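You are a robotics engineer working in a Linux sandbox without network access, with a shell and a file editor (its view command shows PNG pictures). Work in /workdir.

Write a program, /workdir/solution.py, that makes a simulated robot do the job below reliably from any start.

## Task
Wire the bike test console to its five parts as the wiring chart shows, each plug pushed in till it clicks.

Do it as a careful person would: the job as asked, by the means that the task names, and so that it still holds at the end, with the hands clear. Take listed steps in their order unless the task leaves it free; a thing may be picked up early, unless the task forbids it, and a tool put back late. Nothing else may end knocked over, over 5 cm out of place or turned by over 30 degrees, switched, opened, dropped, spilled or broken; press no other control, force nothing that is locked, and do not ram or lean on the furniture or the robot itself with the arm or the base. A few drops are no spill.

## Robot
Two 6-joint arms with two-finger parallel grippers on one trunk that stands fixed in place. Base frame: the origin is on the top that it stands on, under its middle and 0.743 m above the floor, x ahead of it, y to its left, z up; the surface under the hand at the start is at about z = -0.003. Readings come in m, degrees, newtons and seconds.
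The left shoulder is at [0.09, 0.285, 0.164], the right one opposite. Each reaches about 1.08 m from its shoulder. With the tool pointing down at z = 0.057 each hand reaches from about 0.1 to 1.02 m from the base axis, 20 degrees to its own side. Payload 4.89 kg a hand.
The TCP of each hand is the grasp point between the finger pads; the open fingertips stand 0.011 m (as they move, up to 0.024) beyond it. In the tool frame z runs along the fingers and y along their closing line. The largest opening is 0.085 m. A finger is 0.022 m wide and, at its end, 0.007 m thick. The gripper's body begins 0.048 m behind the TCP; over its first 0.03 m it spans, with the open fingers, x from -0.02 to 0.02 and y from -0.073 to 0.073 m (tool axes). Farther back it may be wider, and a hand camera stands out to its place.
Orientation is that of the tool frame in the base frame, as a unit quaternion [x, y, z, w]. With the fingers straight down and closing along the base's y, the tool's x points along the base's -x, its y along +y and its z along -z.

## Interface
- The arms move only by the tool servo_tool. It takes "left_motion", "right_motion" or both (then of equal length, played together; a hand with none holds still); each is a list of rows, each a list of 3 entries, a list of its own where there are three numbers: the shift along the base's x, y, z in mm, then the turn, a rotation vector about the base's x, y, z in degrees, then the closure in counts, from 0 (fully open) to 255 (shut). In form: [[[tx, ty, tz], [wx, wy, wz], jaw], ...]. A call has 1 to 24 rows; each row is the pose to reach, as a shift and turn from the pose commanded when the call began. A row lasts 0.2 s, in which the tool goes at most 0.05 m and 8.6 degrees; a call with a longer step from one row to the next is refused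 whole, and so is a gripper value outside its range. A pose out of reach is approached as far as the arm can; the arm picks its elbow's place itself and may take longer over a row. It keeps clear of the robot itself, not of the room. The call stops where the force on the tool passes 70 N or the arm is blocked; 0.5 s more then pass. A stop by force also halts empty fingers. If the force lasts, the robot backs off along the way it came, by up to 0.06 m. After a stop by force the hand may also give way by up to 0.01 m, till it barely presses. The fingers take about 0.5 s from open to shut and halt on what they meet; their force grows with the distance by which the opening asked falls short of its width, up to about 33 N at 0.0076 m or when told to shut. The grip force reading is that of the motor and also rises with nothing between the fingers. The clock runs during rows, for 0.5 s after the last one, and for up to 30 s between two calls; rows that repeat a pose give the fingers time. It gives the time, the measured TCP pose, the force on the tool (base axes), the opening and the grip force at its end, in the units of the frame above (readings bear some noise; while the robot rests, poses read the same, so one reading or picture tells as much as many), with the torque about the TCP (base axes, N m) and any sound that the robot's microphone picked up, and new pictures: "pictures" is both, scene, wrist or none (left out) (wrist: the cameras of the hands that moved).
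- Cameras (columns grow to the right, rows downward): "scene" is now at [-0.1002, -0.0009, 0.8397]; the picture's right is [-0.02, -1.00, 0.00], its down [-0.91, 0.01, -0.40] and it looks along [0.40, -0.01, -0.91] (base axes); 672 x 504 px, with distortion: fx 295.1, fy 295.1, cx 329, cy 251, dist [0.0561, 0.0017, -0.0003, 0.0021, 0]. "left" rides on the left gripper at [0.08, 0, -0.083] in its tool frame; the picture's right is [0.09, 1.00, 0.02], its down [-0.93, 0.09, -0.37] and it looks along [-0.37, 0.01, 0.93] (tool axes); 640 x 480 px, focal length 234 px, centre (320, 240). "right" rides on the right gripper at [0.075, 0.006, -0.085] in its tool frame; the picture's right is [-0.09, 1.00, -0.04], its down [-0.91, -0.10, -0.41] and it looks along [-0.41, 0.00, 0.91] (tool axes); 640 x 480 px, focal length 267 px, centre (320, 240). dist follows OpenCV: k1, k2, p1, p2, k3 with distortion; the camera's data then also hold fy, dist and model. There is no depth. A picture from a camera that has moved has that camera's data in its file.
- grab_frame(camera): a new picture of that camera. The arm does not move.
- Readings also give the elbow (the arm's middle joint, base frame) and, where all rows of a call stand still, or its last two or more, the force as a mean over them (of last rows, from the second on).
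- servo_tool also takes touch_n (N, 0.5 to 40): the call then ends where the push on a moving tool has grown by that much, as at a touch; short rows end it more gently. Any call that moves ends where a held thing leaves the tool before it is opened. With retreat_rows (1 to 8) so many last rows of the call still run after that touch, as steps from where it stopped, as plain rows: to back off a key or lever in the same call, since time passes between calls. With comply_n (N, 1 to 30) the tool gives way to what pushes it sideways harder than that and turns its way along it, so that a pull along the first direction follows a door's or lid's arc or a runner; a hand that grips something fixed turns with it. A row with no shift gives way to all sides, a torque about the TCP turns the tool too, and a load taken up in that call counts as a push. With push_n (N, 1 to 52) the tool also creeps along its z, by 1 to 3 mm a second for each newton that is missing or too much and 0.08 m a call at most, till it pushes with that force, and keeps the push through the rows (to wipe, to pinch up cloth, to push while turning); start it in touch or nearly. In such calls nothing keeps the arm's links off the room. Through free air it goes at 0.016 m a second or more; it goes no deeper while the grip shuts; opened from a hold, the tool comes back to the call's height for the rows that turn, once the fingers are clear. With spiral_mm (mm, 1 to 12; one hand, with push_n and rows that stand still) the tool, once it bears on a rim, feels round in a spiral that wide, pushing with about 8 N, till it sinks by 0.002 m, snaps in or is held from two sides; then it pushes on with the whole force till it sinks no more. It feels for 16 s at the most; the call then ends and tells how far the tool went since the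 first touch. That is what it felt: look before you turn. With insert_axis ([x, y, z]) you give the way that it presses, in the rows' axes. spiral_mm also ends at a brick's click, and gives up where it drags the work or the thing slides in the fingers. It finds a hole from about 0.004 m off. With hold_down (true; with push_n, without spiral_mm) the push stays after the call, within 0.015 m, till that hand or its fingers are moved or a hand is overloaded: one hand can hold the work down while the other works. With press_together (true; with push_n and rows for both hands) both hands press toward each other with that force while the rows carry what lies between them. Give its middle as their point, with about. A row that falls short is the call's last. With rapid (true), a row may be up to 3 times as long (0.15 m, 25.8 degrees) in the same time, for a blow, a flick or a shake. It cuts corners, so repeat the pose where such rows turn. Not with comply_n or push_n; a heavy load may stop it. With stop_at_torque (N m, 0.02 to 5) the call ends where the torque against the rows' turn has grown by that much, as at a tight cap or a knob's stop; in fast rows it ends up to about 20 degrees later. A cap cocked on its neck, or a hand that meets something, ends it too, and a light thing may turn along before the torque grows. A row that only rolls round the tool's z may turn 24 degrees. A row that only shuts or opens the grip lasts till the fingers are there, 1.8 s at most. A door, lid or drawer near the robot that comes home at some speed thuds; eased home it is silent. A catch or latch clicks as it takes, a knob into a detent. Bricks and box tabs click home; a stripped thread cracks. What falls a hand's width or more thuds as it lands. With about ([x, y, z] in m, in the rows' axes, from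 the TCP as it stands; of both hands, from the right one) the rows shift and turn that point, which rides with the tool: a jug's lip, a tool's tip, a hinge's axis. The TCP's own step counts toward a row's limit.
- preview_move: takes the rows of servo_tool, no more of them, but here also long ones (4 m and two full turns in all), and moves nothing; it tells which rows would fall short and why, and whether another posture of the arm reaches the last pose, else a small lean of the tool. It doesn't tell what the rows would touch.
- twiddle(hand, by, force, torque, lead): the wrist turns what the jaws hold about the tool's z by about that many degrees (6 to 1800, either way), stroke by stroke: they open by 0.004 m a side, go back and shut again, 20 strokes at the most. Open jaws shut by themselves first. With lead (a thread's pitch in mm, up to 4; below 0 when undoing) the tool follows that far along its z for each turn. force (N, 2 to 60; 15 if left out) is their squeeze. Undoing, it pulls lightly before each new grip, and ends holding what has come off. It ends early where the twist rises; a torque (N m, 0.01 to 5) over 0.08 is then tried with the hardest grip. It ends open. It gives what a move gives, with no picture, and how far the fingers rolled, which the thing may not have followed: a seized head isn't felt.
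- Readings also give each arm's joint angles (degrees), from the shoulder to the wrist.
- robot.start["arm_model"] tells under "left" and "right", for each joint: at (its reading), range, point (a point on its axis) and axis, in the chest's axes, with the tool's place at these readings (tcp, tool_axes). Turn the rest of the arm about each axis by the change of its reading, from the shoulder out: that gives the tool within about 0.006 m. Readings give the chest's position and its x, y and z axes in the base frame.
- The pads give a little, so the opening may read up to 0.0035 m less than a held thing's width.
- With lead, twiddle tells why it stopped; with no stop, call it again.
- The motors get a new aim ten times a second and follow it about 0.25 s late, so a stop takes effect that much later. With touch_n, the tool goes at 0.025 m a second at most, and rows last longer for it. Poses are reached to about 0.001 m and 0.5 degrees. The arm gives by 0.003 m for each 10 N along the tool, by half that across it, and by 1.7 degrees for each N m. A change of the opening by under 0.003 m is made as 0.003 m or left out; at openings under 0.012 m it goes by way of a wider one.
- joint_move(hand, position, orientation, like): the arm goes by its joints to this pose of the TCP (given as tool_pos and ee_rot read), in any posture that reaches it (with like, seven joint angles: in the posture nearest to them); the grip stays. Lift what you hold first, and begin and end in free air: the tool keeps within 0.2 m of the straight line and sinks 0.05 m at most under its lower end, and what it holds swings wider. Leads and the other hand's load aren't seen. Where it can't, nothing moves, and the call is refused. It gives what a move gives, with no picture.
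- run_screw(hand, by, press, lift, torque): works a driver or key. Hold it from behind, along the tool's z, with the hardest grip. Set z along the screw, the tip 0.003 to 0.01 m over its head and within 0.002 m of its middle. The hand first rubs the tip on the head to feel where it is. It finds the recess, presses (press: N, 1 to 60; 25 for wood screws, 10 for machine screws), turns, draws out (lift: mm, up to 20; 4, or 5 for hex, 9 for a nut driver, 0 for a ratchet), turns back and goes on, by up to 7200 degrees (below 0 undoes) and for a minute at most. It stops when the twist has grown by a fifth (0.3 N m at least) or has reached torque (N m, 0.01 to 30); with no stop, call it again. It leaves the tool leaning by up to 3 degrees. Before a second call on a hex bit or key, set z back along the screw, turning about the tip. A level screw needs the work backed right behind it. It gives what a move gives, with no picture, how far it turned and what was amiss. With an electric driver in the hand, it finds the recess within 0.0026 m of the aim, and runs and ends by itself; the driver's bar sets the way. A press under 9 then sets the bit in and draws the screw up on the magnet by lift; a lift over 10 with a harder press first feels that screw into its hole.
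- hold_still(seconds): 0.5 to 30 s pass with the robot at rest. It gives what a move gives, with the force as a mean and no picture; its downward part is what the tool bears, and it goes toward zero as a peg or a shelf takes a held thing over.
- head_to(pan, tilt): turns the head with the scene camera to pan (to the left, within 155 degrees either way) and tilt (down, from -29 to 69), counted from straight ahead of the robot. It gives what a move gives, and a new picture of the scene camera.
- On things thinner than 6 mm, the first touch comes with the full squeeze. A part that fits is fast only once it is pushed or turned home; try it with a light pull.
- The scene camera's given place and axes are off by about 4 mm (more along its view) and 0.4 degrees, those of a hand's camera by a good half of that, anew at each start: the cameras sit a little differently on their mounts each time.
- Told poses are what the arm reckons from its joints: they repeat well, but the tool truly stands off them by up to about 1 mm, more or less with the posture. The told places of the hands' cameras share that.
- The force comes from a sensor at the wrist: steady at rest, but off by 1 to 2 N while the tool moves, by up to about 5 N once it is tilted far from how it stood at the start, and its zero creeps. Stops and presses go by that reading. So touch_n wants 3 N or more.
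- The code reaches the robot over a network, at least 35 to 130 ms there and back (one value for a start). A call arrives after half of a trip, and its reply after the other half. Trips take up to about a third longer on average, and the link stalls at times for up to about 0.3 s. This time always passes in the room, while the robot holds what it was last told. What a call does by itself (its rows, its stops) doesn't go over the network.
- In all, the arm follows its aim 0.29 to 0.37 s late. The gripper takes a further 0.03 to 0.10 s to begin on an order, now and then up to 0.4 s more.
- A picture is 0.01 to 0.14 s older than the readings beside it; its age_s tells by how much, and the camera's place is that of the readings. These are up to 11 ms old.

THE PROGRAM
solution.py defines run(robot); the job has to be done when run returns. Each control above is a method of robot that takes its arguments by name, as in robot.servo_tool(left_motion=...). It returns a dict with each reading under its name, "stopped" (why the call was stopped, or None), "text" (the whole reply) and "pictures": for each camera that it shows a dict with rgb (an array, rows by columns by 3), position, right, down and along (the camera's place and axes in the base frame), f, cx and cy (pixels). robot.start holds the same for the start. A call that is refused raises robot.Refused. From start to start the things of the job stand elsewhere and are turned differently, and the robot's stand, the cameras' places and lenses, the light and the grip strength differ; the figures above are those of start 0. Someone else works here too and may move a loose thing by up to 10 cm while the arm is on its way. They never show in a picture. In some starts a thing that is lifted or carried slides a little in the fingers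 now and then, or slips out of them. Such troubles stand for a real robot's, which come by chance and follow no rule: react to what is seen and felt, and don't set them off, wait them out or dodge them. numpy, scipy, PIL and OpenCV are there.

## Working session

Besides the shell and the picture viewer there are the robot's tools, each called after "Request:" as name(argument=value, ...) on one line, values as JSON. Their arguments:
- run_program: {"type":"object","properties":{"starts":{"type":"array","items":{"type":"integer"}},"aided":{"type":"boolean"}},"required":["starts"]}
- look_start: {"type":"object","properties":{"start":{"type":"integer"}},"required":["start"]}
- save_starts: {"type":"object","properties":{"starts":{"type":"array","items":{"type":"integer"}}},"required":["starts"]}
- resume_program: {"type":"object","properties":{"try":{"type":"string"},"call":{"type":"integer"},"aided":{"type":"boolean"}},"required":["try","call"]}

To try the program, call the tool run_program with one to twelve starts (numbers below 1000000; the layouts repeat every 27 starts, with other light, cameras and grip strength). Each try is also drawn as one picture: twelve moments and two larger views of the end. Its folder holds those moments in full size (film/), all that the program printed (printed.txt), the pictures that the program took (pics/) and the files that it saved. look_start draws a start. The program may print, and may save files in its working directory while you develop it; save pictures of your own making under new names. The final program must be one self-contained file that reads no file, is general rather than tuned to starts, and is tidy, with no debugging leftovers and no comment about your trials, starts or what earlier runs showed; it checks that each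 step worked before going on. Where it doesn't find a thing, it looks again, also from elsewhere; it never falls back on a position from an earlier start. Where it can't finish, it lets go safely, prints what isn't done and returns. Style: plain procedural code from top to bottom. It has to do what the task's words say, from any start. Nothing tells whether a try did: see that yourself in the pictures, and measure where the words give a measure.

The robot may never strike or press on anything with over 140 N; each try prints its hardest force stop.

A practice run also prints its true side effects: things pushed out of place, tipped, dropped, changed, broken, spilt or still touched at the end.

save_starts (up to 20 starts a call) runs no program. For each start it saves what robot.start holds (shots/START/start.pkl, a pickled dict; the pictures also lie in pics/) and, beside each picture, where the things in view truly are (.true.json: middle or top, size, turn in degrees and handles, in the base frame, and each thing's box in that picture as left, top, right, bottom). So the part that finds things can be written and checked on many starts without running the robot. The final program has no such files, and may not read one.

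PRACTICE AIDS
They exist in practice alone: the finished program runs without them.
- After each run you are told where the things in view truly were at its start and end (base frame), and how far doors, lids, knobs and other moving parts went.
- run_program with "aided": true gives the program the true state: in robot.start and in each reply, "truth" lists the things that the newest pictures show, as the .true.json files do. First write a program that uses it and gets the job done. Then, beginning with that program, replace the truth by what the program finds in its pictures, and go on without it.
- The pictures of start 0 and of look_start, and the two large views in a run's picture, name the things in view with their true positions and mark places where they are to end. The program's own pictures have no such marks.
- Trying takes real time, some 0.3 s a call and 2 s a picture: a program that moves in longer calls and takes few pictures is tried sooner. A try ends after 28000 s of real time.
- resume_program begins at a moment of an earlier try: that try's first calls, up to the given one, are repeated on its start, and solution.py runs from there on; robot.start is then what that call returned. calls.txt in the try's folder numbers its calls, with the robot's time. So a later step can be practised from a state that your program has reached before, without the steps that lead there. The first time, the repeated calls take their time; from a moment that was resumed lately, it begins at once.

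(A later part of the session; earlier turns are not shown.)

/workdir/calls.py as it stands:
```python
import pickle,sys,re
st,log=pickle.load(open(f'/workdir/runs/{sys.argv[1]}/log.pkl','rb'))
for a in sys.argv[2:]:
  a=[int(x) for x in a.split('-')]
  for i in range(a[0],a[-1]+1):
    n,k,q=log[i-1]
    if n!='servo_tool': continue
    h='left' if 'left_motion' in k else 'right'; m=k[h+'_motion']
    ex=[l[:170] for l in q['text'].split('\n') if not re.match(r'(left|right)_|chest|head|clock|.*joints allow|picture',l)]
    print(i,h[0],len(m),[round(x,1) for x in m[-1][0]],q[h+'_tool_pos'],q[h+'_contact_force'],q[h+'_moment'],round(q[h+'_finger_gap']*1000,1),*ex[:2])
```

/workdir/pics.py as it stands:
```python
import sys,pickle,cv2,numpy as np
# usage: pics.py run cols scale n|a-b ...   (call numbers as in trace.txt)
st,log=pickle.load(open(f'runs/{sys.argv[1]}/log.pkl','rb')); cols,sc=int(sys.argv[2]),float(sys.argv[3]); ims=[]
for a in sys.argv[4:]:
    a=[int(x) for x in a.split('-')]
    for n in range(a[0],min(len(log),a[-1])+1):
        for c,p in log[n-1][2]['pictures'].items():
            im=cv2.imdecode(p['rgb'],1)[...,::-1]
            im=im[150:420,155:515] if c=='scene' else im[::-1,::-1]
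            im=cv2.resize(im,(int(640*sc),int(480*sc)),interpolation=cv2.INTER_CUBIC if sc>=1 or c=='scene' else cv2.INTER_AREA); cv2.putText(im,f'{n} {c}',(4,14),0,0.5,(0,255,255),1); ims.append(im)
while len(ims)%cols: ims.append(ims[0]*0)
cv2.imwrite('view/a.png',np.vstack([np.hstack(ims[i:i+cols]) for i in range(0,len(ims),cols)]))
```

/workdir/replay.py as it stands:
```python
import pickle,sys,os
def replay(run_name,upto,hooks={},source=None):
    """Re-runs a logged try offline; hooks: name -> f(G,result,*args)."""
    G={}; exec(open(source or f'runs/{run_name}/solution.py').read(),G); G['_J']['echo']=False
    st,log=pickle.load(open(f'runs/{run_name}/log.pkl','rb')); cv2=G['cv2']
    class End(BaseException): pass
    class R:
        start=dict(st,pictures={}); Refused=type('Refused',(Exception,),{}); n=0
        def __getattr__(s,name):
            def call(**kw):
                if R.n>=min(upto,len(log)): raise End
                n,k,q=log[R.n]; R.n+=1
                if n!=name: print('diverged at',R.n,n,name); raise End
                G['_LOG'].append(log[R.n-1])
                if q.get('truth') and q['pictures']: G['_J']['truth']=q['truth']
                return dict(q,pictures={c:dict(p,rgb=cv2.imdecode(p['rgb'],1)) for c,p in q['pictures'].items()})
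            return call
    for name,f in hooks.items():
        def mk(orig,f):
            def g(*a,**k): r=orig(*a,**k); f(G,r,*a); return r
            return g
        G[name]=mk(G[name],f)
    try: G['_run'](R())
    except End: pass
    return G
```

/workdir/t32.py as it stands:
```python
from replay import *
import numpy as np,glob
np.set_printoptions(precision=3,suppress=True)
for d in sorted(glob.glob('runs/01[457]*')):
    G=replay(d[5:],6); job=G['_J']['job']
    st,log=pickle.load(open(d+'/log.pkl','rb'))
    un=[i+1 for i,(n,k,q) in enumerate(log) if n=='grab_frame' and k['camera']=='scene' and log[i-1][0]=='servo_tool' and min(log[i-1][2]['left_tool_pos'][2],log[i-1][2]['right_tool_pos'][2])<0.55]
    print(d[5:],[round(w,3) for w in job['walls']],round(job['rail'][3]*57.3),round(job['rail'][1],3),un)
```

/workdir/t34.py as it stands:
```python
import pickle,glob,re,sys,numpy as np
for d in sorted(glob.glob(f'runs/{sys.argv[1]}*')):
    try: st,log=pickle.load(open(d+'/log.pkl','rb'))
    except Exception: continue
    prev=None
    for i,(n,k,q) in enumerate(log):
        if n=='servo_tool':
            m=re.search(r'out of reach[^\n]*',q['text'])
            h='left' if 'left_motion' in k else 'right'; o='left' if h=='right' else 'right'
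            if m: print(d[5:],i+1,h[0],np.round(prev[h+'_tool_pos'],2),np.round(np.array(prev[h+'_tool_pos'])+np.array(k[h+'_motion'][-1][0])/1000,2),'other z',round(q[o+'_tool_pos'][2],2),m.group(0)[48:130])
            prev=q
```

Request:
run_program(starts=[34,67,61,94,58,55,90,54,60,65], aided=true)

```text
start 34: the program ran to its end; ended at 846 s after 461 calls; force stops 0; side effects: none; picture: runs/018_start34/film.png
truly, at the start (base frame, m): red lead middle [0.272, 0.401, -0.002]; red plug middle [0.408, 0.382, 0.002], turned -114.0 degrees; red plug middle [0.341, 0.362, 0.002], turned -66.0 degrees; blue lead middle [0.269, 0.066, -0.002]; blue plug middle [0.395, 0.057, 0.002], turned -83.0 degrees; blue plug middle [0.352, -0.014, 0.002], turned -98.0 degrees; yellow lead middle [0.216, -0.274, -0.002]; yellow plug middle [0.337, -0.229, 0.002], turned -76.0 degrees; yellow plug middle [0.332, -0.334, 0.002], turned -110.0 degrees; green lead middle [0.276, 0.237, -0.002]; green plug middle [0.38, 0.285, 0.002], turned -76.0 degrees; green plug middle [0.409, 0.198, 0.002], turned -99.0 degrees; white lead middle [0.15, -0.089, -0.002]; white plug middle [0.259, -0.017, 0.002], turned -78.0 degrees; white plug middle [0.26, -0.123, 0.002], turned -50.0 degrees; wiring chart middle [0.644, -0.047, 0.198], turned -106.0 degrees
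truly, at the end (base frame, m): red lead middle [0.405, 0.252, 0.018]; red plug middle [0.526, 0.382, 0.036], turned -103.0 degrees; red plug middle [0.468, 0.143, 0.036], turned -103.0 degrees; blue lead middle [0.366, 0.222, 0.011]; blue plug middle [0.498, 0.266, 0.036], turned -104.0 degrees; blue plug middle [0.458, 0.102, 0.036], turned -104.0 degrees; yellow lead middle [0.317, -0.009, 0.012]; yellow plug middle [0.448, 0.061, 0.036], turned -103.0 degrees; yellow plug middle [0.402, -0.123, 0.036], turned -104.0 degrees; green lead middle [0.318, -0.059, 0.013]; green plug middle [0.437, 0.021, 0.036], turned -105.0 degrees; green plug middle [0.381, -0.21, 0.036], turned -104.0 degrees; white lead middle [0.304, -0.133, 0.019]; white plug middle [0.426, -0.02, 0.037], turned -102.0 degrees; white plug middle [0.357, -0.302, 0.036], turned -104.0 degrees
All ten plugs clicked and are seen in their sockets.

start 67: the program ran to its end; ended at 1024 s after 575 calls; force stops 0; side effects: none; picture: runs/018_start67/film.png
truly, at the start (base frame, m): red lead middle [0.108, 0.259, -0.006]; red plug middle [0.229, 0.222, -0.002], turned -126.0 degrees; red plug middle [0.199, 0.227, -0.002], turned -110.0 degrees; blue lead middle [0.286, -0.157, -0.006]; blue plug middle [0.372, -0.118, -0.002], turned -50.0 degrees; blue plug middle [0.432, -0.187, -0.002], turned -77.0 degrees; yellow lead middle [0.329, -0.365, -0.006]; yellow plug middle [0.411, -0.269, -0.002], turned -62.0 degrees; yellow plug middle [0.459, -0.371, -0.002], turned -80.0 degrees; green lead middle [0.204, 0.124, -0.006]; green plug middle [0.289, 0.178, -0.002], turned -87.0 degrees; green plug middle [0.337, 0.13, -0.002], turned -95.0 degrees; white lead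 middle [0.241, -0.319, -0.005]; white plug middle [0.283, -0.252, -0.002], turned -43.0 degrees; white plug middle [0.356, -0.233, -0.002], turned -52.0 degrees; wiring chart middle [0.618, 0.004, 0.186], turned -76.0 degrees
truly, at the end (base frame, m): red lead middle [0.267, 0.116, 0.008]; red plug middle [0.334, 0.273, 0.031], turned -75.0 degrees; red plug middle [0.395, 0.032, 0.031], turned -76.0 degrees; blue lead middle [0.271, 0.078, 0.009]; blue plug middle [0.363, 0.156, 0.031], turned -75.0 degrees; blue plug middle [0.405, -0.008, 0.031], turned -76.0 degrees; yellow lead middle [0.332, -0.166, 0.007]; yellow plug middle [0.415, -0.047, 0.031], turned -76.0 degrees; yellow plug middle [0.46, -0.231, 0.031], turned -76.0 degrees; green lead middle [0.358, -0.249, 0.009]; green plug middle [0.424, -0.087, 0.032], turned -76.0 degrees; green plug middle [0.482, -0.319, 0.031], turned -76.0 degrees; white lead middle [0.378, -0.287, 0.008]; white plug middle [0.432, -0.127, 0.031], turned -75.0 degrees; white plug middle [0.503, -0.411, 0.031], turned -78.0 degrees
All ten plugs clicked and are seen in their sockets.

start 61: the program ran to its end; ended at 711 s after 396 calls; force stops 0; side effects: none; picture: runs/018_start61/film.png
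truly, at the start (base frame, m): red lead middle [0.272, 0.401, -0.002]; red plug middle [0.408, 0.382, 0.002], turned -114.0 degrees; red plug middle [0.341, 0.362, 0.002], turned -66.0 degrees; blue lead middle [0.269, 0.066, -0.002]; blue plug middle [0.395, 0.057, 0.002], turned -83.0 degrees; blue plug middle [0.352, -0.014, 0.002], turned -98.0 degrees; yellow lead middle [0.216, -0.274, -0.002]; yellow plug middle [0.337, -0.229, 0.002], turned -76.0 degrees; yellow plug middle [0.332, -0.334, 0.002], turned -110.0 degrees; green lead middle [0.276, 0.237, -0.002]; green plug middle [0.38, 0.285, 0.002], turned -76.0 degrees; green plug middle [0.409, 0.198, 0.002], turned -99.0 degrees; white lead middle [0.15, -0.089, -0.002]; white plug middle [0.259, -0.017, 0.002], turned -78.0 degrees; white plug middle [0.26, -0.123, 0.002], turned -50.0 degrees; wiring chart middle [0.644, -0.047, 0.198], turned -106.0 degrees
truly, at the end (base frame, m): red lead middle [0.398, 0.295, 0.012]; red plug middle [0.526, 0.382, 0.036], turned -103.0 degrees; red plug middle [0.468, 0.143, 0.036], turned -104.0 degrees; blue lead middle [0.373, 0.225, 0.012]; blue plug middle [0.498, 0.266, 0.036], turned -104.0 degrees; blue plug middle [0.458, 0.102, 0.036], turned -104.0 degrees; yellow lead middle [0.318, -0.003, 0.011]; yellow plug middle [0.448, 0.061, 0.036], turned -103.0 degrees; yellow plug middle [0.403, -0.123, 0.036], turned -104.0 degrees; green lead middle [0.307, -0.073, 0.011]; green plug middle [0.437, 0.02, 0.036], turned -102.0 degrees; green plug middle [0.381, -0.21, 0.036], turned -104.0 degrees; white lead middle [0.304, -0.13, 0.011]; white plug middle [0.426, -0.02, 0.036], turned -103.0 degrees; white plug middle [0.357, -0.302, 0.037], turned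 -105.0 degrees
All ten plugs clicked and are seen in their sockets.

start 94: the program ran to its end; ended at 1008 s after 536 calls; force stops 1, the hardest at 70 N; side effects: none; picture: runs/018_start94/film.png
truly, at the start (base frame, m): red lead middle [0.108, 0.259, -0.006]; red plug middle [0.229, 0.223, -0.002], turned -126.0 degrees; red plug middle [0.199, 0.227, -0.002], turned -110.0 degrees; blue lead middle [0.286, -0.157, -0.006]; blue plug middle [0.372, -0.118, -0.002], turned -50.0 degrees; blue plug middle [0.432, -0.187, -0.002], turned -77.0 degrees; yellow lead middle [0.329, -0.365, -0.006]; yellow plug middle [0.411, -0.269, -0.002], turned -62.0 degrees; yellow plug middle [0.459, -0.371, -0.002], turned -80.0 degrees; green lead middle [0.204, 0.124, -0.006]; green plug middle [0.289, 0.178, -0.002], turned -87.0 degrees; green plug middle [0.337, 0.13, -0.002], turned -95.0 degrees; white lead middle [0.241, -0.319, -0.005]; white plug middle [0.283, -0.252, -0.002], turned -43.0 degrees; white plug middle [0.356, -0.232, -0.002], turned -52.0 degrees; wiring chart middle [0.618, 0.004, 0.186], turned -76.0 degrees
truly, at the end (base frame, m): red lead middle [0.266, 0.117, 0.01]; red plug middle [0.334, 0.273, 0.031], turned -75.0 degrees; red plug middle [0.395, 0.032, 0.031], turned -76.0 degrees; blue lead middle [0.272, 0.083, 0.008]; blue plug middle [0.363, 0.157, 0.031], turned -76.0 degrees; blue plug middle [0.405, -0.008, 0.031], turned -76.0 degrees; yellow lead middle [0.328, -0.157, 0.014]; yellow plug middle [0.415, -0.047, 0.031], turned -76.0 degrees; yellow plug middle [0.46, -0.231, 0.031], turned -76.0 degrees; green lead middle [0.352, -0.238, 0.011]; green plug middle [0.424, -0.086, 0.032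], turned -76.0 degrees; green plug middle [0.482, -0.319, 0.031], turned -76.0 degrees; white lead middle [0.399, -0.244, 0.024]; white plug middle [0.432, -0.126, 0.031], turned -77.0 degrees; white plug middle [0.502, -0.411, 0.031], turned -80.0 degrees
All ten plugs clicked and are seen in their sockets.

start 58: the program ran to its end; ended at 686 s after 393 calls; force stops 0; side effects: none; picture: runs/018_start58/film.png
truly, at the start (base frame, m): red lead middle [0.207, 0.259, 0.001]; red plug middle [0.323, 0.302, 0.005], turned -80.0 degrees; red plug middle [0.304, 0.276, 0.005], turned -61.0 degrees; blue lead middle [0.243, -0.015, 0.003]; blue plug middle [0.343, 0.044, 0.005], turned -84.0 degrees; blue plug middle [0.357, 0.0, 0.005], turned -64.0 degrees; yellow lead middle [0.272, -0.427, 0.001]; yellow plug middle [0.361, -0.36, 0.005], turned -75.0 degrees; yellow plug middle [0.399, -0.421, 0.005], turned -72.0 degrees; green lead middle [0.217, 0.103, 0.004]; green plug middle [0.294, 0.21, 0.005], turned -66.0 degrees; green plug middle [0.34, 0.11, 0.005], turned -67.0 degrees; white lead middle [0.366, -0.268, 0.001]; white plug middle [0.469, -0.249, 0.005], turned -108.0 degrees; white plug middle [0.486, -0.32, 0.005], turned -94.0 degrees; wiring chart middle [0.649, -0.014, 0.192], turned -76.0 degrees
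truly, at the end (base frame, m): red lead middle [0.309, 0.115, 0.018]; red plug middle [0.365, 0.282, 0.039], turned -76.0 degrees; red plug middle [0.424, 0.04, 0.039], turned -76.0 degrees; blue lead middle [0.299, 0.081, 0.019]; blue plug middle [0.394, 0.165, 0.039], turned -76.0 degrees; blue plug middle [0.434, 0.001, 0.039], turned -77.0 degrees; yellow lead middle [0.361, -0.16, 0.015]; yellow plug middle [0.444, -0.039, 0.039], turned -76.0 degrees; yellow plug middle [0.489, -0.223, 0.039], turned -77.0 degrees; green lead middle [0.377, -0.221, 0.02]; green plug middle [0.453, -0.078, 0.039], turned -75.0 degrees; green plug middle [0.51, -0.311, 0.039], turned -77.0 degrees; white lead middle [0.407, -0.282, 0.015]; white plug middle [0.461, -0.118, 0.039], turned -76.0 degrees; white plug middle [0.53, -0.403, 0.039], turned -77.0 degrees
All ten plugs clicked and are seen in their sockets.

start 55: the program ran to its end; ended at 901 s after 548 calls; force stops 0; side effects: none; picture: runs/018_start55/film.png
truly, at the start (base frame, m): red lead middle [0.206, 0.23, -0.002]; red plug middle [0.311, 0.326, 0.001], turned -50.0 degrees; red plug middle [0.286, 0.258, 0.001], turned -54.0 degrees; blue lead middle [0.24, 0.002, -0.004]; blue plug middle [0.35, 0.042, 0.001], turned -82.0 degrees; blue plug middle [0.357, -0.005, 0.001], turned -83.0 degrees; yellow lead middle [0.26, -0.338, -0.004]; yellow plug middle [0.415, -0.303, 0.001], turned -81.0 degrees; yellow plug middle [0.328, -0.357, 0.001], turned -83.0 degrees; green lead middle [0.237, 0.153, -0.002]; green plug middle [0.307, 0.134, 0.001], turned -136.0 degrees; green plug middle [0.36, 0.079, 0.001], turned -113.0 degrees; white lead middle [0.288, -0.054, -0.001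]; white plug middle [0.432, -0.025, 0.001], turned -75.0 degrees; white plug middle [0.374, -0.077, 0.001], turned -101.0 degrees; wiring chart middle [0.656, 0.044, 0.195], turned -77.0 degrees
truly, at the end (base frame, m): red lead middle [0.309, 0.172, 0.012]; red plug middle [0.374, 0.322, 0.035], turned -76.0 degrees; red plug middle [0.432, 0.083, 0.035], turned -77.0 degrees; blue lead middle [0.312, 0.091, 0.012]; blue plug middle [0.402, 0.206, 0.035], turned -76.0 degrees; blue plug middle [0.442, 0.043, 0.035], turned -77.0 degrees; yellow lead middle [0.369, -0.123, 0.01]; yellow plug middle [0.452, 0.002, 0.035], turned -76.0 degrees; yellow plug middle [0.496, -0.183, 0.035], turned -77.0 degrees; green lead middle [0.384, -0.174, 0.012]; green plug middle [0.461, -0.039, 0.035], turned -76.0 degrees; green plug middle [0.516, -0.27, 0.035], turned -77.0 degrees; white lead middle [0.419, -0.25, 0.012]; white plug middle [0.469, -0.081, 0.035], turned -76.0 degrees; white plug middle [0.537, -0.363, 0.035], turned -77.0 degrees
All ten plugs clicked and are seen in their sockets.

start 90: the program ran to its end; ended at 875 s after 539 calls; force stops 0; side effects: none; picture: runs/018_start90/film.png
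truly, at the start (base frame, m): red lead middle [0.269, 0.442, 0.0]; red plug middle [0.348, 0.438, 0.003], turned -110.0 degrees; red plug middle [0.378, 0.361, 0.004], turned -161.0 degrees; blue lead middle [0.255, 0.081, -0.001]; blue plug middle [0.402, 0.001, 0.003], turned -112.0 degrees; blue plug middle [0.282, 0.034, 0.003], turned -116.0 degrees; yellow lead middle [0.222, -0.112, 0.0]; yellow plug middle [0.314, -0.184, 0.004], turned -138.0 degrees; yellow plug middle [0.277, -0.216, 0.003], turned -142.0 degrees; green lead middle [0.315, 0.255, -0.001]; green plug middle [0.438, 0.17, 0.003], turned -124.0 degrees; green plug middle [0.359, 0.198, 0.003], turned -119.0 degrees; white lead middle [0.246, -0.098, 0.0]; white plug middle [0.36, -0.103, 0.003], turned -105.0 degrees; white plug middle [0.348, -0.149, 0.003], turned -104.0 degrees; wiring chart middle [0.649, 0.032, 0.19], turned -102.0 degrees
truly, at the end (base frame, m): red lead middle [0.43, 0.232, 0.03]; red plug middle [0.464, 0.145, 0.036], turned -103.0 degrees; red plug middle [0.519, 0.389, 0.037], turned -102.0 degrees; blue lead middle [0.371, 0.237, 0.011]; blue plug middle [0.492, 0.273, 0.036], turned -103.0 degrees; blue plug middle [0.455, 0.107, 0.036], turned -103.0 degrees; yellow lead middle [0.317, -0.003, 0.014]; yellow plug middle [0.445, 0.068, 0.036], turned -103.0 degrees; yellow plug middle [0.404, -0.117, 0.036], turned -103.0 degrees; green lead middle [0.315, -0.047, 0.012]; green plug middle [0.437, 0.029, 0.036], turned -102.0 degrees; green plug middle [0.384, -0.205, 0.036], turned -103.0 degrees; white lead middle [0.307, -0.134, 0.011]; white plug middle [0.427, -0.01, 0.037], turned -102.0 degrees; white plug middle [0.361, -0.297, 0.037], turned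 -104.0 degrees
All ten plugs clicked and are seen in their sockets.

start 54: the program ran to its end; ended at 950 s after 558 calls; force stops 0; side effects: none; picture: runs/018_start54/film.png
truly, at the start (base frame, m): red lead middle [0.278, 0.323, -0.001]; red plug middle [0.428, 0.386, 0.003], turned -64.0 degrees; red plug middle [0.335, 0.306, 0.003], turned -47.0 degrees; blue lead middle [0.164, 0.104, 0.001]; blue plug middle [0.268, 0.125, 0.003], turned -104.0 degrees; blue plug middle [0.275, 0.053, 0.003], turned -95.0 degrees; yellow lead middle [0.173, -0.257, -0.001]; yellow plug middle [0.31, -0.249, 0.004], turned -59.0 degrees; yellow plug middle [0.248, -0.307, 0.003], turned -107.0 degrees; green lead middle [0.125, 0.201, 0.0]; green plug middle [0.211, 0.237, 0.003], turned -100.0 degrees; green plug middle [0.266, 0.146, 0.004], turned -94.0 degrees; white lead middle [0.179, -0.064, -0.001]; white plug middle [0.291, -0.071, 0.003], turned -98.0 degrees; white plug middle [0.288, -0.098, 0.003], turned -104.0 degrees; wiring chart middle [0.591, -0.013, 0.211], turned -101.0 degrees
truly, at the end (base frame, m): red lead middle [0.326, 0.253, 0.013]; red plug middle [0.448, 0.351, 0.037], turned -101.0 degrees; red plug middle [0.401, 0.107, 0.037], turned -101.0 degrees; blue lead middle [0.305, 0.18, 0.014]; blue plug middle [0.425, 0.233, 0.037], turned -101.0 degrees; blue plug middle [0.393, 0.067, 0.037], turned -101.0 degrees; yellow lead middle [0.258, -0.051, 0.013]; yellow plug middle [0.385, 0.027, 0.037], turned -101.0 degrees; yellow plug middle [0.348, -0.159, 0.037], turned -101.0 degrees; green lead middle [0.263, -0.08, 0.016]; green plug middle [0.377, -0.013, 0.037], turned -101.0 degrees; green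 plug middle [0.33, -0.247, 0.037], turned -103.0 degrees; white lead middle [0.25, -0.179, 0.013]; white plug middle [0.368, -0.052, 0.037], turned -101.0 degrees; white plug middle [0.311, -0.34, 0.037], turned -102.0 degrees
All ten plugs clicked and are seen in their sockets.

start 60: the program ran to its end; ended at 908 s after 618 calls; force stops 0; side effects: none; picture: runs/018_start60/film.png
truly, at the start (base frame, m): red lead middle [0.297, 0.371, -0.001]; red plug middle [0.267, 0.497, 0.003], turned -7.0 degrees; red plug middle [0.4, 0.467, 0.003], turned -10.0 degrees; blue lead middle [0.251, 0.063, 0.0]; blue plug middle [0.307, 0.128, 0.003], turned -60.0 degrees; blue plug middle [0.412, 0.071, 0.003], turned -92.0 degrees; yellow lead middle [0.303, -0.156, 0.002]; yellow plug middle [0.426, -0.129, 0.003], turned -108.0 degrees; yellow plug middle [0.386, -0.287, 0.003], turned -114.0 degrees; green lead middle [0.289, 0.236, -0.001]; green plug middle [0.415, 0.215, 0.003], turned -105.0 degrees; green plug middle [0.374, 0.159, 0.003], turned -122.0 degrees; white lead middle [0.27, -0.029, 0.0]; white plug middle [0.384, -0.004, 0.003], turned -89.0 degrees; white plug middle [0.38, -0.048, 0.003], turned -89.0 degrees; wiring chart middle [0.66, 0.09, 0.208], turned -87.0 degrees
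truly, at the end (base frame, m): red lead middle [0.331, 0.311, 0.015]; red plug middle [0.428, 0.437, 0.037], turned -87.0 degrees; red plug middle [0.441, 0.19, 0.037], turned -87.0 degrees; blue lead middle [0.326, 0.223, 0.014]; blue plug middle [0.434, 0.317, 0.037], turned -87.0 degrees; blue plug middle [0.443, 0.149, 0.037], turned -87.0 degrees; yellow lead middle [0.343, 0.013, 0.012]; yellow plug middle [0.445, 0.108, 0.037], turned -87.0 degrees; yellow plug middle [0.454, -0.082, 0.037], turned -87.0 degrees; green lead middle [0.346, -0.056, 0.015]; green plug middle [0.447, 0.067, 0.037], turned -87.0 degrees; green plug middle [0.458, -0.172, 0.037], turned -87.0 degrees; white lead middle [0.363, -0.123, 0.012]; white plug middle [0.447, 0.026, 0.037], turned -86.0 degrees; white plug middle [0.461, -0.267, 0.037], turned -88.0 degrees
All ten plugs clicked and are seen in their sockets.

start 65: the program ran to its end; ended at 842 s after 443 calls; force stops 0; side effects: none; picture: runs/018_start65/film.png
truly, at the start (base frame, m): red lead middle [0.258, 0.34, -0.003]; red plug middle [0.373, 0.419, 0.001], turned -54.0 degrees; red plug middle [0.374, 0.331, 0.001], turned -88.0 degrees; blue lead middle [0.284, 0.063, -0.001]; blue plug middle [0.366, 0.075, 0.002], turned -93.0 degrees; blue plug middle [0.406, 0.059, 0.001], turned -83.0 degrees; yellow lead middle [0.355, -0.325, -0.003]; yellow plug middle [0.394, -0.227, 0.001], turned -38.0 degrees; yellow plug middle [0.479, -0.257, 0.001], turned -64.0 degrees; green lead middle [0.232, 0.109, -0.003]; green plug middle [0.278, 0.202, 0.001], turned -58.0 degrees; green plug middle [0.339, 0.169, 0.002], turned -37.0 degrees; white lead middle [0.325, -0.09, -0.003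]; white plug middle [0.463, -0.126, 0.001], turned -121.0 degrees; white plug middle [0.383, -0.147, 0.001], turned -99.0 degrees; wiring chart middle [0.664, 0.043, 0.183], turned -84.0 degrees
truly, at the end (base frame, m): red lead middle [0.329, 0.221, 0.013]; red plug middle [0.418, 0.356, 0.035], turned -82.0 degrees; red plug middle [0.448, 0.112, 0.035], turned -83.0 degrees; blue lead middle [0.421, 0.167, 0.035]; blue plug middle [0.432, 0.237, 0.035], turned 97.0 degrees; blue plug middle [0.453, 0.07, 0.035], turned 110.0 degrees; yellow lead middle [0.363, -0.1, 0.013]; yellow plug middle [0.458, 0.029, 0.035], turned -83.0 degrees; yellow plug middle [0.481, -0.16, 0.035], turned -83.0 degrees; green lead middle [0.384, -0.104, 0.017]; green plug middle [0.463, -0.012, 0.035], turned -83.0 degrees; green plug middle [0.491, -0.249, 0.035], turned -85.0 degrees; white lead middle [0.395, -0.213, 0.01]; white plug middle [0.466, -0.054, 0.035], turned -82.0 degrees; white plug middle [0.502, -0.343, 0.035], turned -84.0 degrees
All ten plugs clicked and are seen in their sockets.
```

```bash
cd /workdir && cat > sum.sh <<'E'
#!/bin/bash
# one line per try
for d in runs/$1*; do t=$d/trace.txt; echo "${d#runs/} steps $(grep -c NEXT $t) shiftF $(grep -c 'SHIFT False' $t) plugF $(grep -c 'PLUG False' $t) redo $(grep -c REDO $t) missed $(grep -c 'push missed' $t) stuck $(grep -c 'push stuck' $t) pickF $(grep -c 'pick_up failed' $t) slip $(grep -c SLIP $t) limit $(grep -c 'its limit' $t) blocked $(grep -c blocked $t) sounds $(grep -o "heard: [a-z ,]*" $t | sort | uniq -c | tr -s ' \n' ' ')"; done
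E
cat > tr.sh <<'E'
#!/bin/bash
awk -F'[][ ]' -v a=${2:-0} -v b=${3:-9999} '$2>=a && $2<=b' runs/$1/trace.txt | grep -E "${4:-NEXT|!!|PLUG False|SHIFT|REDO|seats|no room|push (missed|stuck)|failed|held False|SLIP}" | sed -e 's/servo_tool stopped in row//; s/the force on the tool//; s/by as much as was asked.*//; s/(the readings[^)]*)//' | cut -c1-${W:-130}
E
chmod +x sum.sh tr.sh; ./sum.sh 018; python3 t34.py 018; sed -i "s/01\[457\]/018/" t32.py; python3 t32.py | sed 's/np.float64//g'; grep -B8 -A3 "its limit" runs/018_start94/trace.txt | cut -c1-230
```

```text
018_start34 steps 16 shiftF 0 plugF 0 redo 0 missed 1 stuck 0 pickF 0 slip 1 limit 0 blocked 0 sounds 
018_start54 steps 19 shiftF 2 plugF 0 redo 0 missed 4 stuck 0 pickF 0 slip 0 limit 0 blocked 0 sounds 
018_start55 steps 17 shiftF 1 plugF 0 redo 0 missed 1 stuck 0 pickF 0 slip 0 limit 0 blocked 0 sounds 
018_start58 steps 12 shiftF 0 plugF 0 redo 0 missed 0 stuck 0 pickF 0 slip 0 limit 0 blocked 0 sounds 
018_start60 steps 17 shiftF 1 plugF 0 redo 0 missed 0 stuck 0 pickF 0 slip 0 limit 0 blocked 0 sounds 
018_start61 steps 13 shiftF 0 plugF 0 redo 0 missed 0 stuck 0 pickF 0 slip 1 limit 0 blocked 0 sounds 
018_start65 steps 18 shiftF 0 plugF 0 redo 0 missed 0 stuck 0 pickF 0 slip 0 limit 0 blocked 0 sounds 
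018_start67 steps 23 shiftF 0 plugF 0 redo 0 missed 0 stuck 0 pickF 0 slip 0 limit 0 blocked 0 sounds 
018_start90 steps 17 shiftF 1 plugF 0 redo 0 missed 1 stuck 0 pickF 0 slip 0 limit 0 blocked 0 sounds 
018_start94 steps 19 shiftF 0 plugF 1 redo 0 missed 1 stuck 0 pickF 0 slip 0 limit 1 blocked 0 sounds 
018_start60 249 r [ 0.3  -0.18  0.62] [0.42 0.38 0.16] other z 0.62 row 22 (row 22: joint 3 at its end (1 is at the shoulder); short by 0.018 m and 0.
018_start60 250 r [0.42 0.36 0.16] [0.36 0.42 0.11] other z 0.62 row 2 (row 2: joint 3 at its end (1 is at the shoulder); short by 0.011 m and 0.0 
018_start60 252 r [0.4  0.37 0.14] [0.39 0.39 0.08] other z 0.62 row 1 (row 1: joint 3 at its end (1 is at the shoulder); short by 0.012 m and 0.0 
018_start60 253 r [0.4  0.37 0.16] [0.39 0.39 0.08] other z 0.62 row 1 (row 1: joint 3 at its end (1 is at the shoulder); short by 0.004 m and 4.0 
018_start60 254 r [0.4  0.37 0.15] [ 0.3  -0.18  0.62] other z 0.62 row 1 (row 1: joint 3 at its end (1 is at the shoulder); short by 0.012 m and 0.0 
018_start60 255 r [0.4  0.37 0.16] [ 0.3  -0.18  0.62] other z 0.62 row 1 (row 1: joint 3 at its end (1 is at the shoulder); short by 0.022 m and 0.0 
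018_start60 256 r [0.4  0.37 0.17] [ 0.3  -0.18  0.62] other z 0.62 row 1 (row 1: joint 3 at its end (1 is at the shoulder); short by 0.03 m and 0.0 d
018_start60 257 r [0.4  0.37 0.18] [ 0.3  -0.18  0.62] other z 0.62 row 1 (row 1: joint 3 at its end (1 is at the shoulder); short by 0.009 m and 0.0 
018_start60 258 r [0.4  0.37 0.19] [ 0.3  -0.18  0.62] other z 0.62 row 1 (row 1: joint 3 at its end (1 is at the shoulder); short by 0.023 m and 0.0 
018_start60 259 r [0.4  0.36 0.2 ] [ 0.3  -0.18  0.62] other z 0.62 row 1 (row 1: joint 3 at its end (1 is at the shoulder); short by 0.033 m and 0.0 
018_start60 286 r [0.41 0.44 0.06] [0.41 0.44 0.21] other z 0.62 row 13 (row 13: joint 3 at its end (1 is at the shoulder); short by 0.009 m and 0.
018_start60 287 r [0.41 0.44 0.15] [ 0.3  -0.18  0.62] other z 0.62 row 1 (row 1: joint 3 at its end (1 is at the shoulder); short by 0.032 m and 0.0 
018_start60 288 r [0.41 0.43 0.16] [ 0.3  -0.18  0.62] other z 0.62 row 1 (row 1: joint 3 at its end (1 is at the shoulder); short by 0.021 m and 0.0 
018_start60 289 r [0.41 0.43 0.17] [ 0.3  -0.18  0.62] other z 0.62 row 1 (row 1: joint 3 at its end (1 is at the shoulder); short by 0.029 m and 0.0 
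018_start34 [(0.665), (0.685)] -14 0.066 []
018_start54 [(0.665), (0.685)] -12 0.024 []
018_start55 [(0.685), (0.68)] 14 0.0 []
018_start58 [(0.685), (0.675)] 14 -0.045 []
018_start60 [(0.67), (0.68)] 3 0.106 [260]
018_start61 [(0.665), (0.69)] -14 0.077 []
018_start65 [(0.68), (0.68)] 8 0.027 []
018_start67 [(0.675), (0.66)] 14 -0.057 []
018_start90 [(0.66), (0.68)] -13 0.074 []
018_start94 [(0.685), (0.66)] 14 -0.046 []
[455 t850]   no room [ 6.3 -0.0 -0.0]
[460 t854]     hover [ 5.9 -0.0 -0.0] [0.84, 0.8, 0.61] err [ 0.7 -1.0  0.2] tilt 90
[462 t856]   !! servo_tool stopped in row 11 (right hand): the force on the tool changed by as much as was asked; the commanded pose now lies on the row's line, as far along as  []
[464 t861]     take True lean 0 step 4 w/gap/tips [ 3.5 14.0  0.5] read 2.5
[468 t876]   SHIFT True  to [-122, -103, 52]
[473 t880] NEXT green [-90, -104, 39] -> 3 right  0.7
[474 t884]   look [('g', -89, -103, 53, 0.78)]
[479 t891]     hover [ 5.9 -0.0 -0.0] [0.75, 0.73, 0.78] err [ 0.8 -0.4  0.2] tilt 90
[482 t896]   !! servo_tool stopped in row 1 (right hand): the force on the tool passed its limit at 70 N (the readings are from after the stop); the commanded pose is now the me []
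[482 t898]     take True lean 8 step 0 w/gap/tips [15.9 26.9  1.0] read 16.1
[486 t904]   !! servo_tool stopped in row 4 (right hand): the force on the tool changed by as much as was asked; the commanded pose now lies on the row's line, as far along as t []
[494 t928]   PLUG False
```

View /workdir/runs/018_start65/film.png

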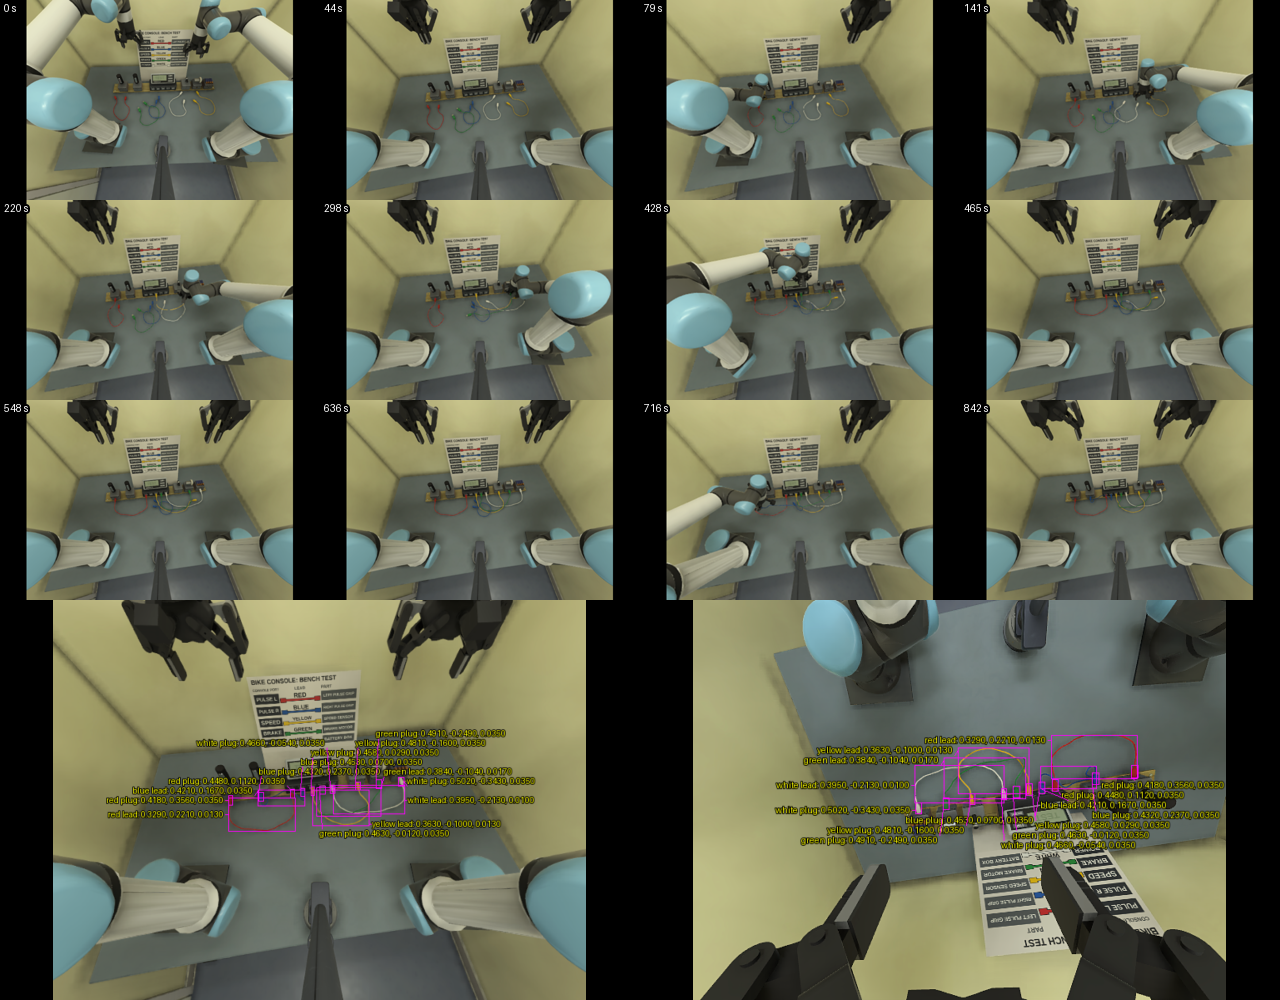

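```bash
cd /workdir && python3 calls.py 018_start94 479-494 | cut -c1-150; ./tr.sh 018_start60 0 330; python3 pics.py 018_start94 3 0.65 474 479-490
```

```text
479 r 11 [30.7, -53.2, -28.7] [0.3575, -0.1723, 0.0734] [0.5, 0.1, 0.8] [-0.05, 0.09, 0.0] 29.1
480 r 8 [-0.1, -0.0, -35.0] [0.3577, -0.1727, 0.0387] [0.4, 0.4, 0.9] [-0.09, 0.09, -0.01] 26.4
481 r 10 [0.0, 0.0, -20.0] [0.3576, -0.1725, 0.0185] [0.5, 0.4, 1.2] [-0.09, 0.09, -0.01] 26.4
482 r 1 [0.0, 0.0, 0.0] [0.3579, -0.1729, 0.0203] [-0.1, -0.3, 0.6] [-0.06, 0.07, -0.01] 16.1 stops so far: 1, the hardest at 70 N stopped in row 1 (r
485 r 24 [16.8, 49.6, 60.0] [0.3755, -0.1242, 0.0798] [0.8, -4.5, -0.1] [-0.05, 0.02, 0.03] 16.1 stops so far: 1, the hardest at 70 N
486 r 13 [9.2, 27.0, -26.2] [0.3775, -0.1194, 0.0788] [1.6, -5.1, 0.4] [-0.07, 0.12, 0.04] 16.1 stops so far: 1, the hardest at 70 N stopped in row 4 
487 r 13 [-19.6, -53.5, 1.5] [0.3583, -0.1718, 0.0805] [0.6, 0.5, 0.3] [-0.07, 0.12, -0.01] 16.1 stops so far: 1, the hardest at 70 N
490 r 9 [17.6, -33.5, 0.0] [0.3758, -0.2049, 0.081] [0.1, 1.3, 0.3] [-0.14, 0.06, -0.01] 16.1 stops so far: 1, the hardest at 70 N
491 r 24 [0.0, 0.0, -47.3] [0.3753, -0.2048, 0.0337] [-0.1, 0.4, 1.4] [-0.08, 0.04, -0.01] 16.1 stops so far: 1, the hardest at 70 N
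492 r 5 [0.0, 0.0, -9.9] [0.3752, -0.2049, 0.024] [0.0, 0.1, 1.1] [-0.03, 0.05, -0.01] 16.1 stops so far: 1, the hardest at 70 N
493 r 1 [0.0, 0.0, 0.0] [0.3753, -0.2049, 0.024] [0.3, 0.2, 1.0] [-0.05, 0.08, 0.0] 26.7 stops so far: 1, the hardest at 70 N
494 r 24 [0.0, 0.0, 186.8] [0.375, -0.2051, 0.2102] [-0.1, -0.1, 0.5] [-0.03, 0.01, -0.02] 26.7 stops so far: 1, the hardest at 70 N
[19 t42] NEXT white [-78, -112, -3] -> 4 left  0.7
[47 t86] NEXT white [-84, -156, -3] -> 9 right  0.7
[78 t142] NEXT blue [-150, 24, 27] -> 6 left  0.0
[107 t194] NEXT yellow [-26, -272, -25] -> 2 right  0.8
[109 t200]   no room [ 7.8 -0.0  0.0]
[119 t229]   SHIFT True goal to [-89, -157, 15]
[124 t232] NEXT yellow [-92, -390, -25] -> 7 right  0.0
[153 t283] NEXT red [-42, 350, 72] -> 0 left  3.4
[172 t320]   SHIFT True goal to [-67, 272, 63]
[188 t324] NEXT red [-162, 404, 80] -> 5 left  3.5
[208 t363]   SHIFT True goal to [-120, 287, 42]
[224 t366] NEXT red [-120, 284, 27] -> 5 left  3.5
[243 t399]   SHIFT True goal to [-131, 267, 13]
[248 t402] NEXT red [-52, 274, 57] -> 0 right  3.5
[253 t413]   SHIFT False goal to [-39, 266, 3]
[294 t469] NEXT red [-54, 276, 50] -> 0 left  3.5
[325 t521] NEXT blue [-70, -20, -48] -> 1 left  5.3
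```

View /workdir/view/a.png

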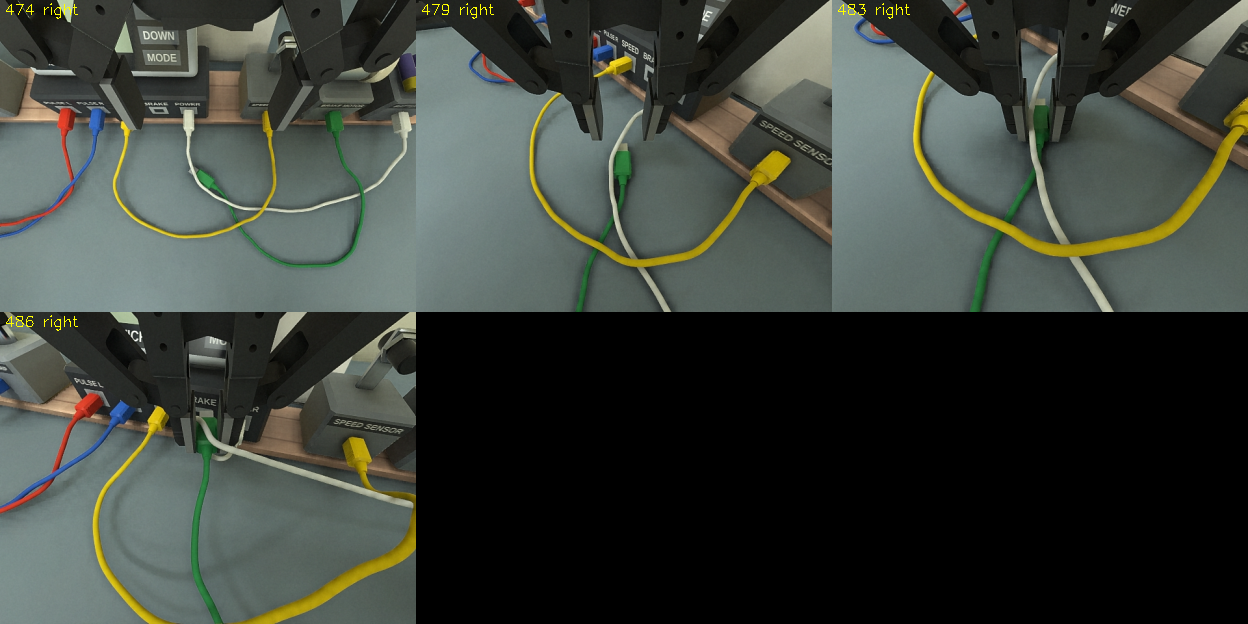

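```bash
cd /workdir && head -3 runs/018_start94/calls.txt | cut -c1-150; grep -n -E " 89[0-9]\.[0-9]" runs/018_start94/calls.txt | cut -c1-170 | head -8; cat > solution.py <<'E'
def run(robot):
    def go(dz, jaw, n=1, **k):
        r = robot.servo_tool(right_motion=[[[0, 0, dz * (i + 1) / n], [0, 0, 0], jaw] for i in range(n)], **k)
        print(dz, jaw, r["right_tool_pos"], r["right_contact_force"], r["right_finger_gap"], str(r["stopped"])[30:95])
    print(robot.start["right_tool_pos"], robot.start["right_finger_gap"])
    go(0, 255); go(0, 175)
    go(-1.8, 175); go(0, 255); go(0, 175)
    go(-0.5, 175); go(0, 255); go(0, 175)
    go(-0.5, 175); go(0, 255); go(0, 175)
    go(-0.5, 175); go(0, 255); go(0, 175)
    go(-0.5, 175); go(0, 255); go(0, 175)
    go(-1, 175); go(0, 255); go(0, 175)
E
```

```text
1 3.1 s servo_tool
2 6.7 s servo_tool
3 7.9 s head_to
479:479 891.0 s servo_tool
480:480 893.5 s servo_tool
481:481 896.3 s servo_tool
482:482 898.0 s servo_tool
483:483 898.1 s grab_frame
484:484 898.4 s preview_move
```

Request:
resume_program(try="018_start94", call=481)

```text
start 94: the program ran to its end; ended at 919 s after 20 calls; force stops 1, the hardest at 70 N; side effects: none; picture: runs/019_start94/film.png
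truly, at the start (base frame, m): red lead middle [0.108, 0.259, -0.006]; red plug middle [0.229, 0.223, -0.002], turned -126.0 degrees; red plug middle [0.199, 0.227, -0.002], turned -110.0 degrees; blue lead middle [0.286, -0.157, -0.006]; blue plug middle [0.372, -0.118, -0.002], turned -50.0 degrees; blue plug middle [0.432, -0.187, -0.002], turned -77.0 degrees; yellow lead middle [0.329, -0.365, -0.006]; yellow plug middle [0.411, -0.269, -0.002], turned -62.0 degrees; yellow plug middle [0.459, -0.371, -0.002], turned -80.0 degrees; green lead middle [0.204, 0.124, -0.006]; green plug middle [0.289, 0.178, -0.002], turned -87.0 degrees; green plug middle [0.337, 0.13, -0.002], turned -95.0 degrees; white lead middle [0.241, -0.319, -0.005]; white plug middle [0.283, -0.252, -0.002], turned -43.0 degrees; white plug middle [0.356, -0.232, -0.002], turned -52.0 degrees; wiring chart middle [0.618, 0.004, 0.186], turned -76.0 degrees
truly, at the end (base frame, m): red lead middle [0.266, 0.117, 0.01]; red plug middle [0.334, 0.273, 0.031], turned -75.0 degrees; red plug middle [0.395, 0.032, 0.031], turned -76.0 degrees; blue lead middle [0.272, 0.083, 0.008]; blue plug middle [0.363, 0.157, 0.031], turned -76.0 degrees; blue plug middle [0.405, -0.008, 0.031], turned -76.0 degrees; yellow lead middle [0.328, -0.159, 0.011]; yellow plug middle [0.415, -0.047, 0.031], turned -76.0 degrees; yellow plug middle [0.46, -0.231, 0.031], turned -76.0 degrees; green lead middle [0.339, -0.316, 0.001]; green plug middle [0.364, -0.156, -0.002], turned -24.0 degrees; green plug middle [0.482, -0.319, 0.031], turned -76.0 degrees; white lead middle [0.376, -0.287, 0.007]; white plug middle [0.432, -0.126, 0.032], turned -75.0 degrees; white plug middle [0.503, -0.411, 0.031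], turned -78.0 degrees; wiring chart middle [0.618, 0.004, 0.186], turned -76.0 degrees
[0.3577, -0.1725, 0.0184] 0.0264
0 255 [0.358, -0.1727, 0.0204] [0.5, -0.1, 0.9] 0.0167  the force on the tool passed its limit at 70 N (the readings are
0 175 [0.3576, -0.1725, 0.0201] [0.3, -0.1, 0.9] 0.0273 
-1.8 175 [0.3578, -0.1724, 0.0192] [0.4, 0.3, 0.9] 0.0273 
0 255 [0.3574, -0.1727, 0.0184] [0.1, 0.4, 1.0] 0.0161 
0 175 [0.3574, -0.1727, 0.0184] [0.6, 0.3, 0.7] 0.0267 
-0.5 175 [0.3574, -0.1727, 0.0184] [0.4, 0.3, 0.7] 0.0267 
0 255 [0.3573, -0.1728, 0.0184] [-0.2, 0.1, 0.8] 0.0161 
0 175 [0.3573, -0.1728, 0.0183] [0.3, 0.5, 0.6] 0.0267 
-0.5 175 [0.3586, -0.1726, 0.0175] [0.4, -0.1, 0.7] 0.0267 
0 255 [0.3574, -0.1725, 0.0174] [0.6, -0.2, 0.8] 0.0161 
0 175 [0.3584, -0.1727, 0.0171] [0.4, 0.2, 0.9] 0.0267 
-0.5 175 [0.3584, -0.1727, 0.0172] [0.1, 0.0, 1.0] 0.0267 
0 255 [0.3583, -0.1728, 0.0171] [0.3, 0.4, 0.7] 0.0161 
0 175 [0.3584, -0.1728, 0.0171] [0.3, 0.6, 0.8] 0.0267 
-0.5 175 [0.3584, -0.1728, 0.0168] [0.2, 0.0, 2.6] 0.0267 
0 255 [0.3583, -0.1729, 0.0173] [-0.4, -0.8, 2.6] 0.0161 
0 175 [0.3584, -0.173, 0.0168] [0.5, 0.0, 2.9] 0.0267 
-1 175 [0.3583, -0.1729, 0.0168] [0.6, 0.0, 3.0] 0.0267 
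0 255 [0.358, -0.172, 0.017] [-1.9, -1.0, 6.4] 0.0161 
0 175 [0.3579, -0.172, 0.017] [0.1, 0.0, 0.9] 0.0267
```

```bash
cd /workdir && cat > solution.py <<'E'
def run(robot):
    def go(d, jaws, **k):
        r = robot.servo_tool(right_motion=[[d, [0, 0, 0], jaw] for jaw in jaws], **k)
        print(d, jaws, r["right_contact_force"], r["right_finger_gap"], str(r["stopped"])[50:80])
    go([0,0,0], [186, 197, 208, 220, 255]); go([0,0,0], [175])
    for d in (3, -6, 7, -8, 4.5):
        go([d*0.91*0.55, -d*0.4*0.55, 0], [175]); go([0,0,0], [255]); go([0,0,0], [175])
E
```

```text
(no output)
```

Request:
resume_program(try="018_start94", call=481)

```text
start 94: the program ran to its end; ended at 922 s after 17 calls; force stops 0; side effects: none; picture: runs/020_start94/film.png
truly, at the start (base frame, m): red lead middle [0.108, 0.259, -0.006]; red plug middle [0.229, 0.223, -0.002], turned -126.0 degrees; red plug middle [0.199, 0.227, -0.002], turned -110.0 degrees; blue lead middle [0.286, -0.157, -0.006]; blue plug middle [0.372, -0.118, -0.002], turned -50.0 degrees; blue plug middle [0.432, -0.187, -0.002], turned -77.0 degrees; yellow lead middle [0.329, -0.365, -0.006]; yellow plug middle [0.411, -0.269, -0.002], turned -62.0 degrees; yellow plug middle [0.459, -0.371, -0.002], turned -80.0 degrees; green lead middle [0.204, 0.124, -0.006]; green plug middle [0.289, 0.178, -0.002], turned -87.0 degrees; green plug middle [0.337, 0.13, -0.002], turned -95.0 degrees; white lead middle [0.241, -0.319, -0.005]; white plug middle [0.283, -0.252, -0.002], turned -43.0 degrees; white plug middle [0.356, -0.232, -0.002], turned -52.0 degrees; wiring chart middle [0.618, 0.004, 0.186], turned -76.0 degrees
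truly, at the end (base frame, m): red lead middle [0.266, 0.117, 0.01]; red plug middle [0.334, 0.273, 0.031], turned -75.0 degrees; red plug middle [0.395, 0.032, 0.031], turned -76.0 degrees; blue lead middle [0.272, 0.083, 0.008]; blue plug middle [0.363, 0.157, 0.031], turned -76.0 degrees; blue plug middle [0.405, -0.008, 0.031], turned -76.0 degrees; yellow lead middle [0.328, -0.159, 0.011]; yellow plug middle [0.415, -0.047, 0.031], turned -76.0 degrees; yellow plug middle [0.46, -0.231, 0.031], turned -76.0 degrees; green lead middle [0.339, -0.318, 0.001]; green plug middle [0.363, -0.159, -0.002], turned -24.0 degrees; green plug middle [0.482, -0.319, 0.031], turned -76.0 degrees; white lead middle [0.376, -0.287, 0.007]; white plug middle [0.432, -0.126, 0.032], turned -75.0 degrees; white plug middle [0.503, -0.411, 0.031], turned -78.0 degrees; wiring chart middle [0.618, 0.004, 0.186], turned -76.0 degrees
[0, 0, 0] [186, 197, 208, 220, 255] [-0.4, -0.4, 3.8] 0.0161 
[0, 0, 0] [175] [0.1, 0.3, 0.7] 0.0267 
[1.5015, -0.6600000000000001, 0] [175] [0.4, 0.2, 0.7] 0.0267 
[0, 0, 0] [255] [0.2, -0.2, 1.1] 0.0161 
[0, 0, 0] [175] [0.2, 0.2, 1.4] 0.0267 
[-3.003, 1.3200000000000003, 0] [175] [0.6, 0.0, 0.9] 0.0267 
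[0, 0, 0] [255] [-1.2, -1.2, 4.1] 0.0161 
[0, 0, 0] [175] [0.6, 0.0, 0.9] 0.0267 
[3.5035000000000003, -1.5400000000000003, 0] [175] [0.2, 0.2, 0.9] 0.0267 
[0, 0, 0] [255] [-0.2, -0.3, 0.9] 0.0161 
[0, 0, 0] [175] [0.4, -0.1, 0.8] 0.0267 
[-4.0040000000000004, 1.7600000000000002, 0] [175] [0.4, -0.1, 0.8] 0.0267 
[0, 0, 0] [255] [0.2, 0.0, 1.0] 0.0161 
[0, 0, 0] [175] [0.3, 0.0, 0.7] 0.0267 
[2.25225, -0.9900000000000001, 0] [175] [0.6, 0.0, 1.0] 0.0267 
[0, 0, 0] [255] [0.6, -0.1, 0.9] 0.0161 
[0, 0, 0] [175] [0.4, 0.3, 1.2] 0.0267
```

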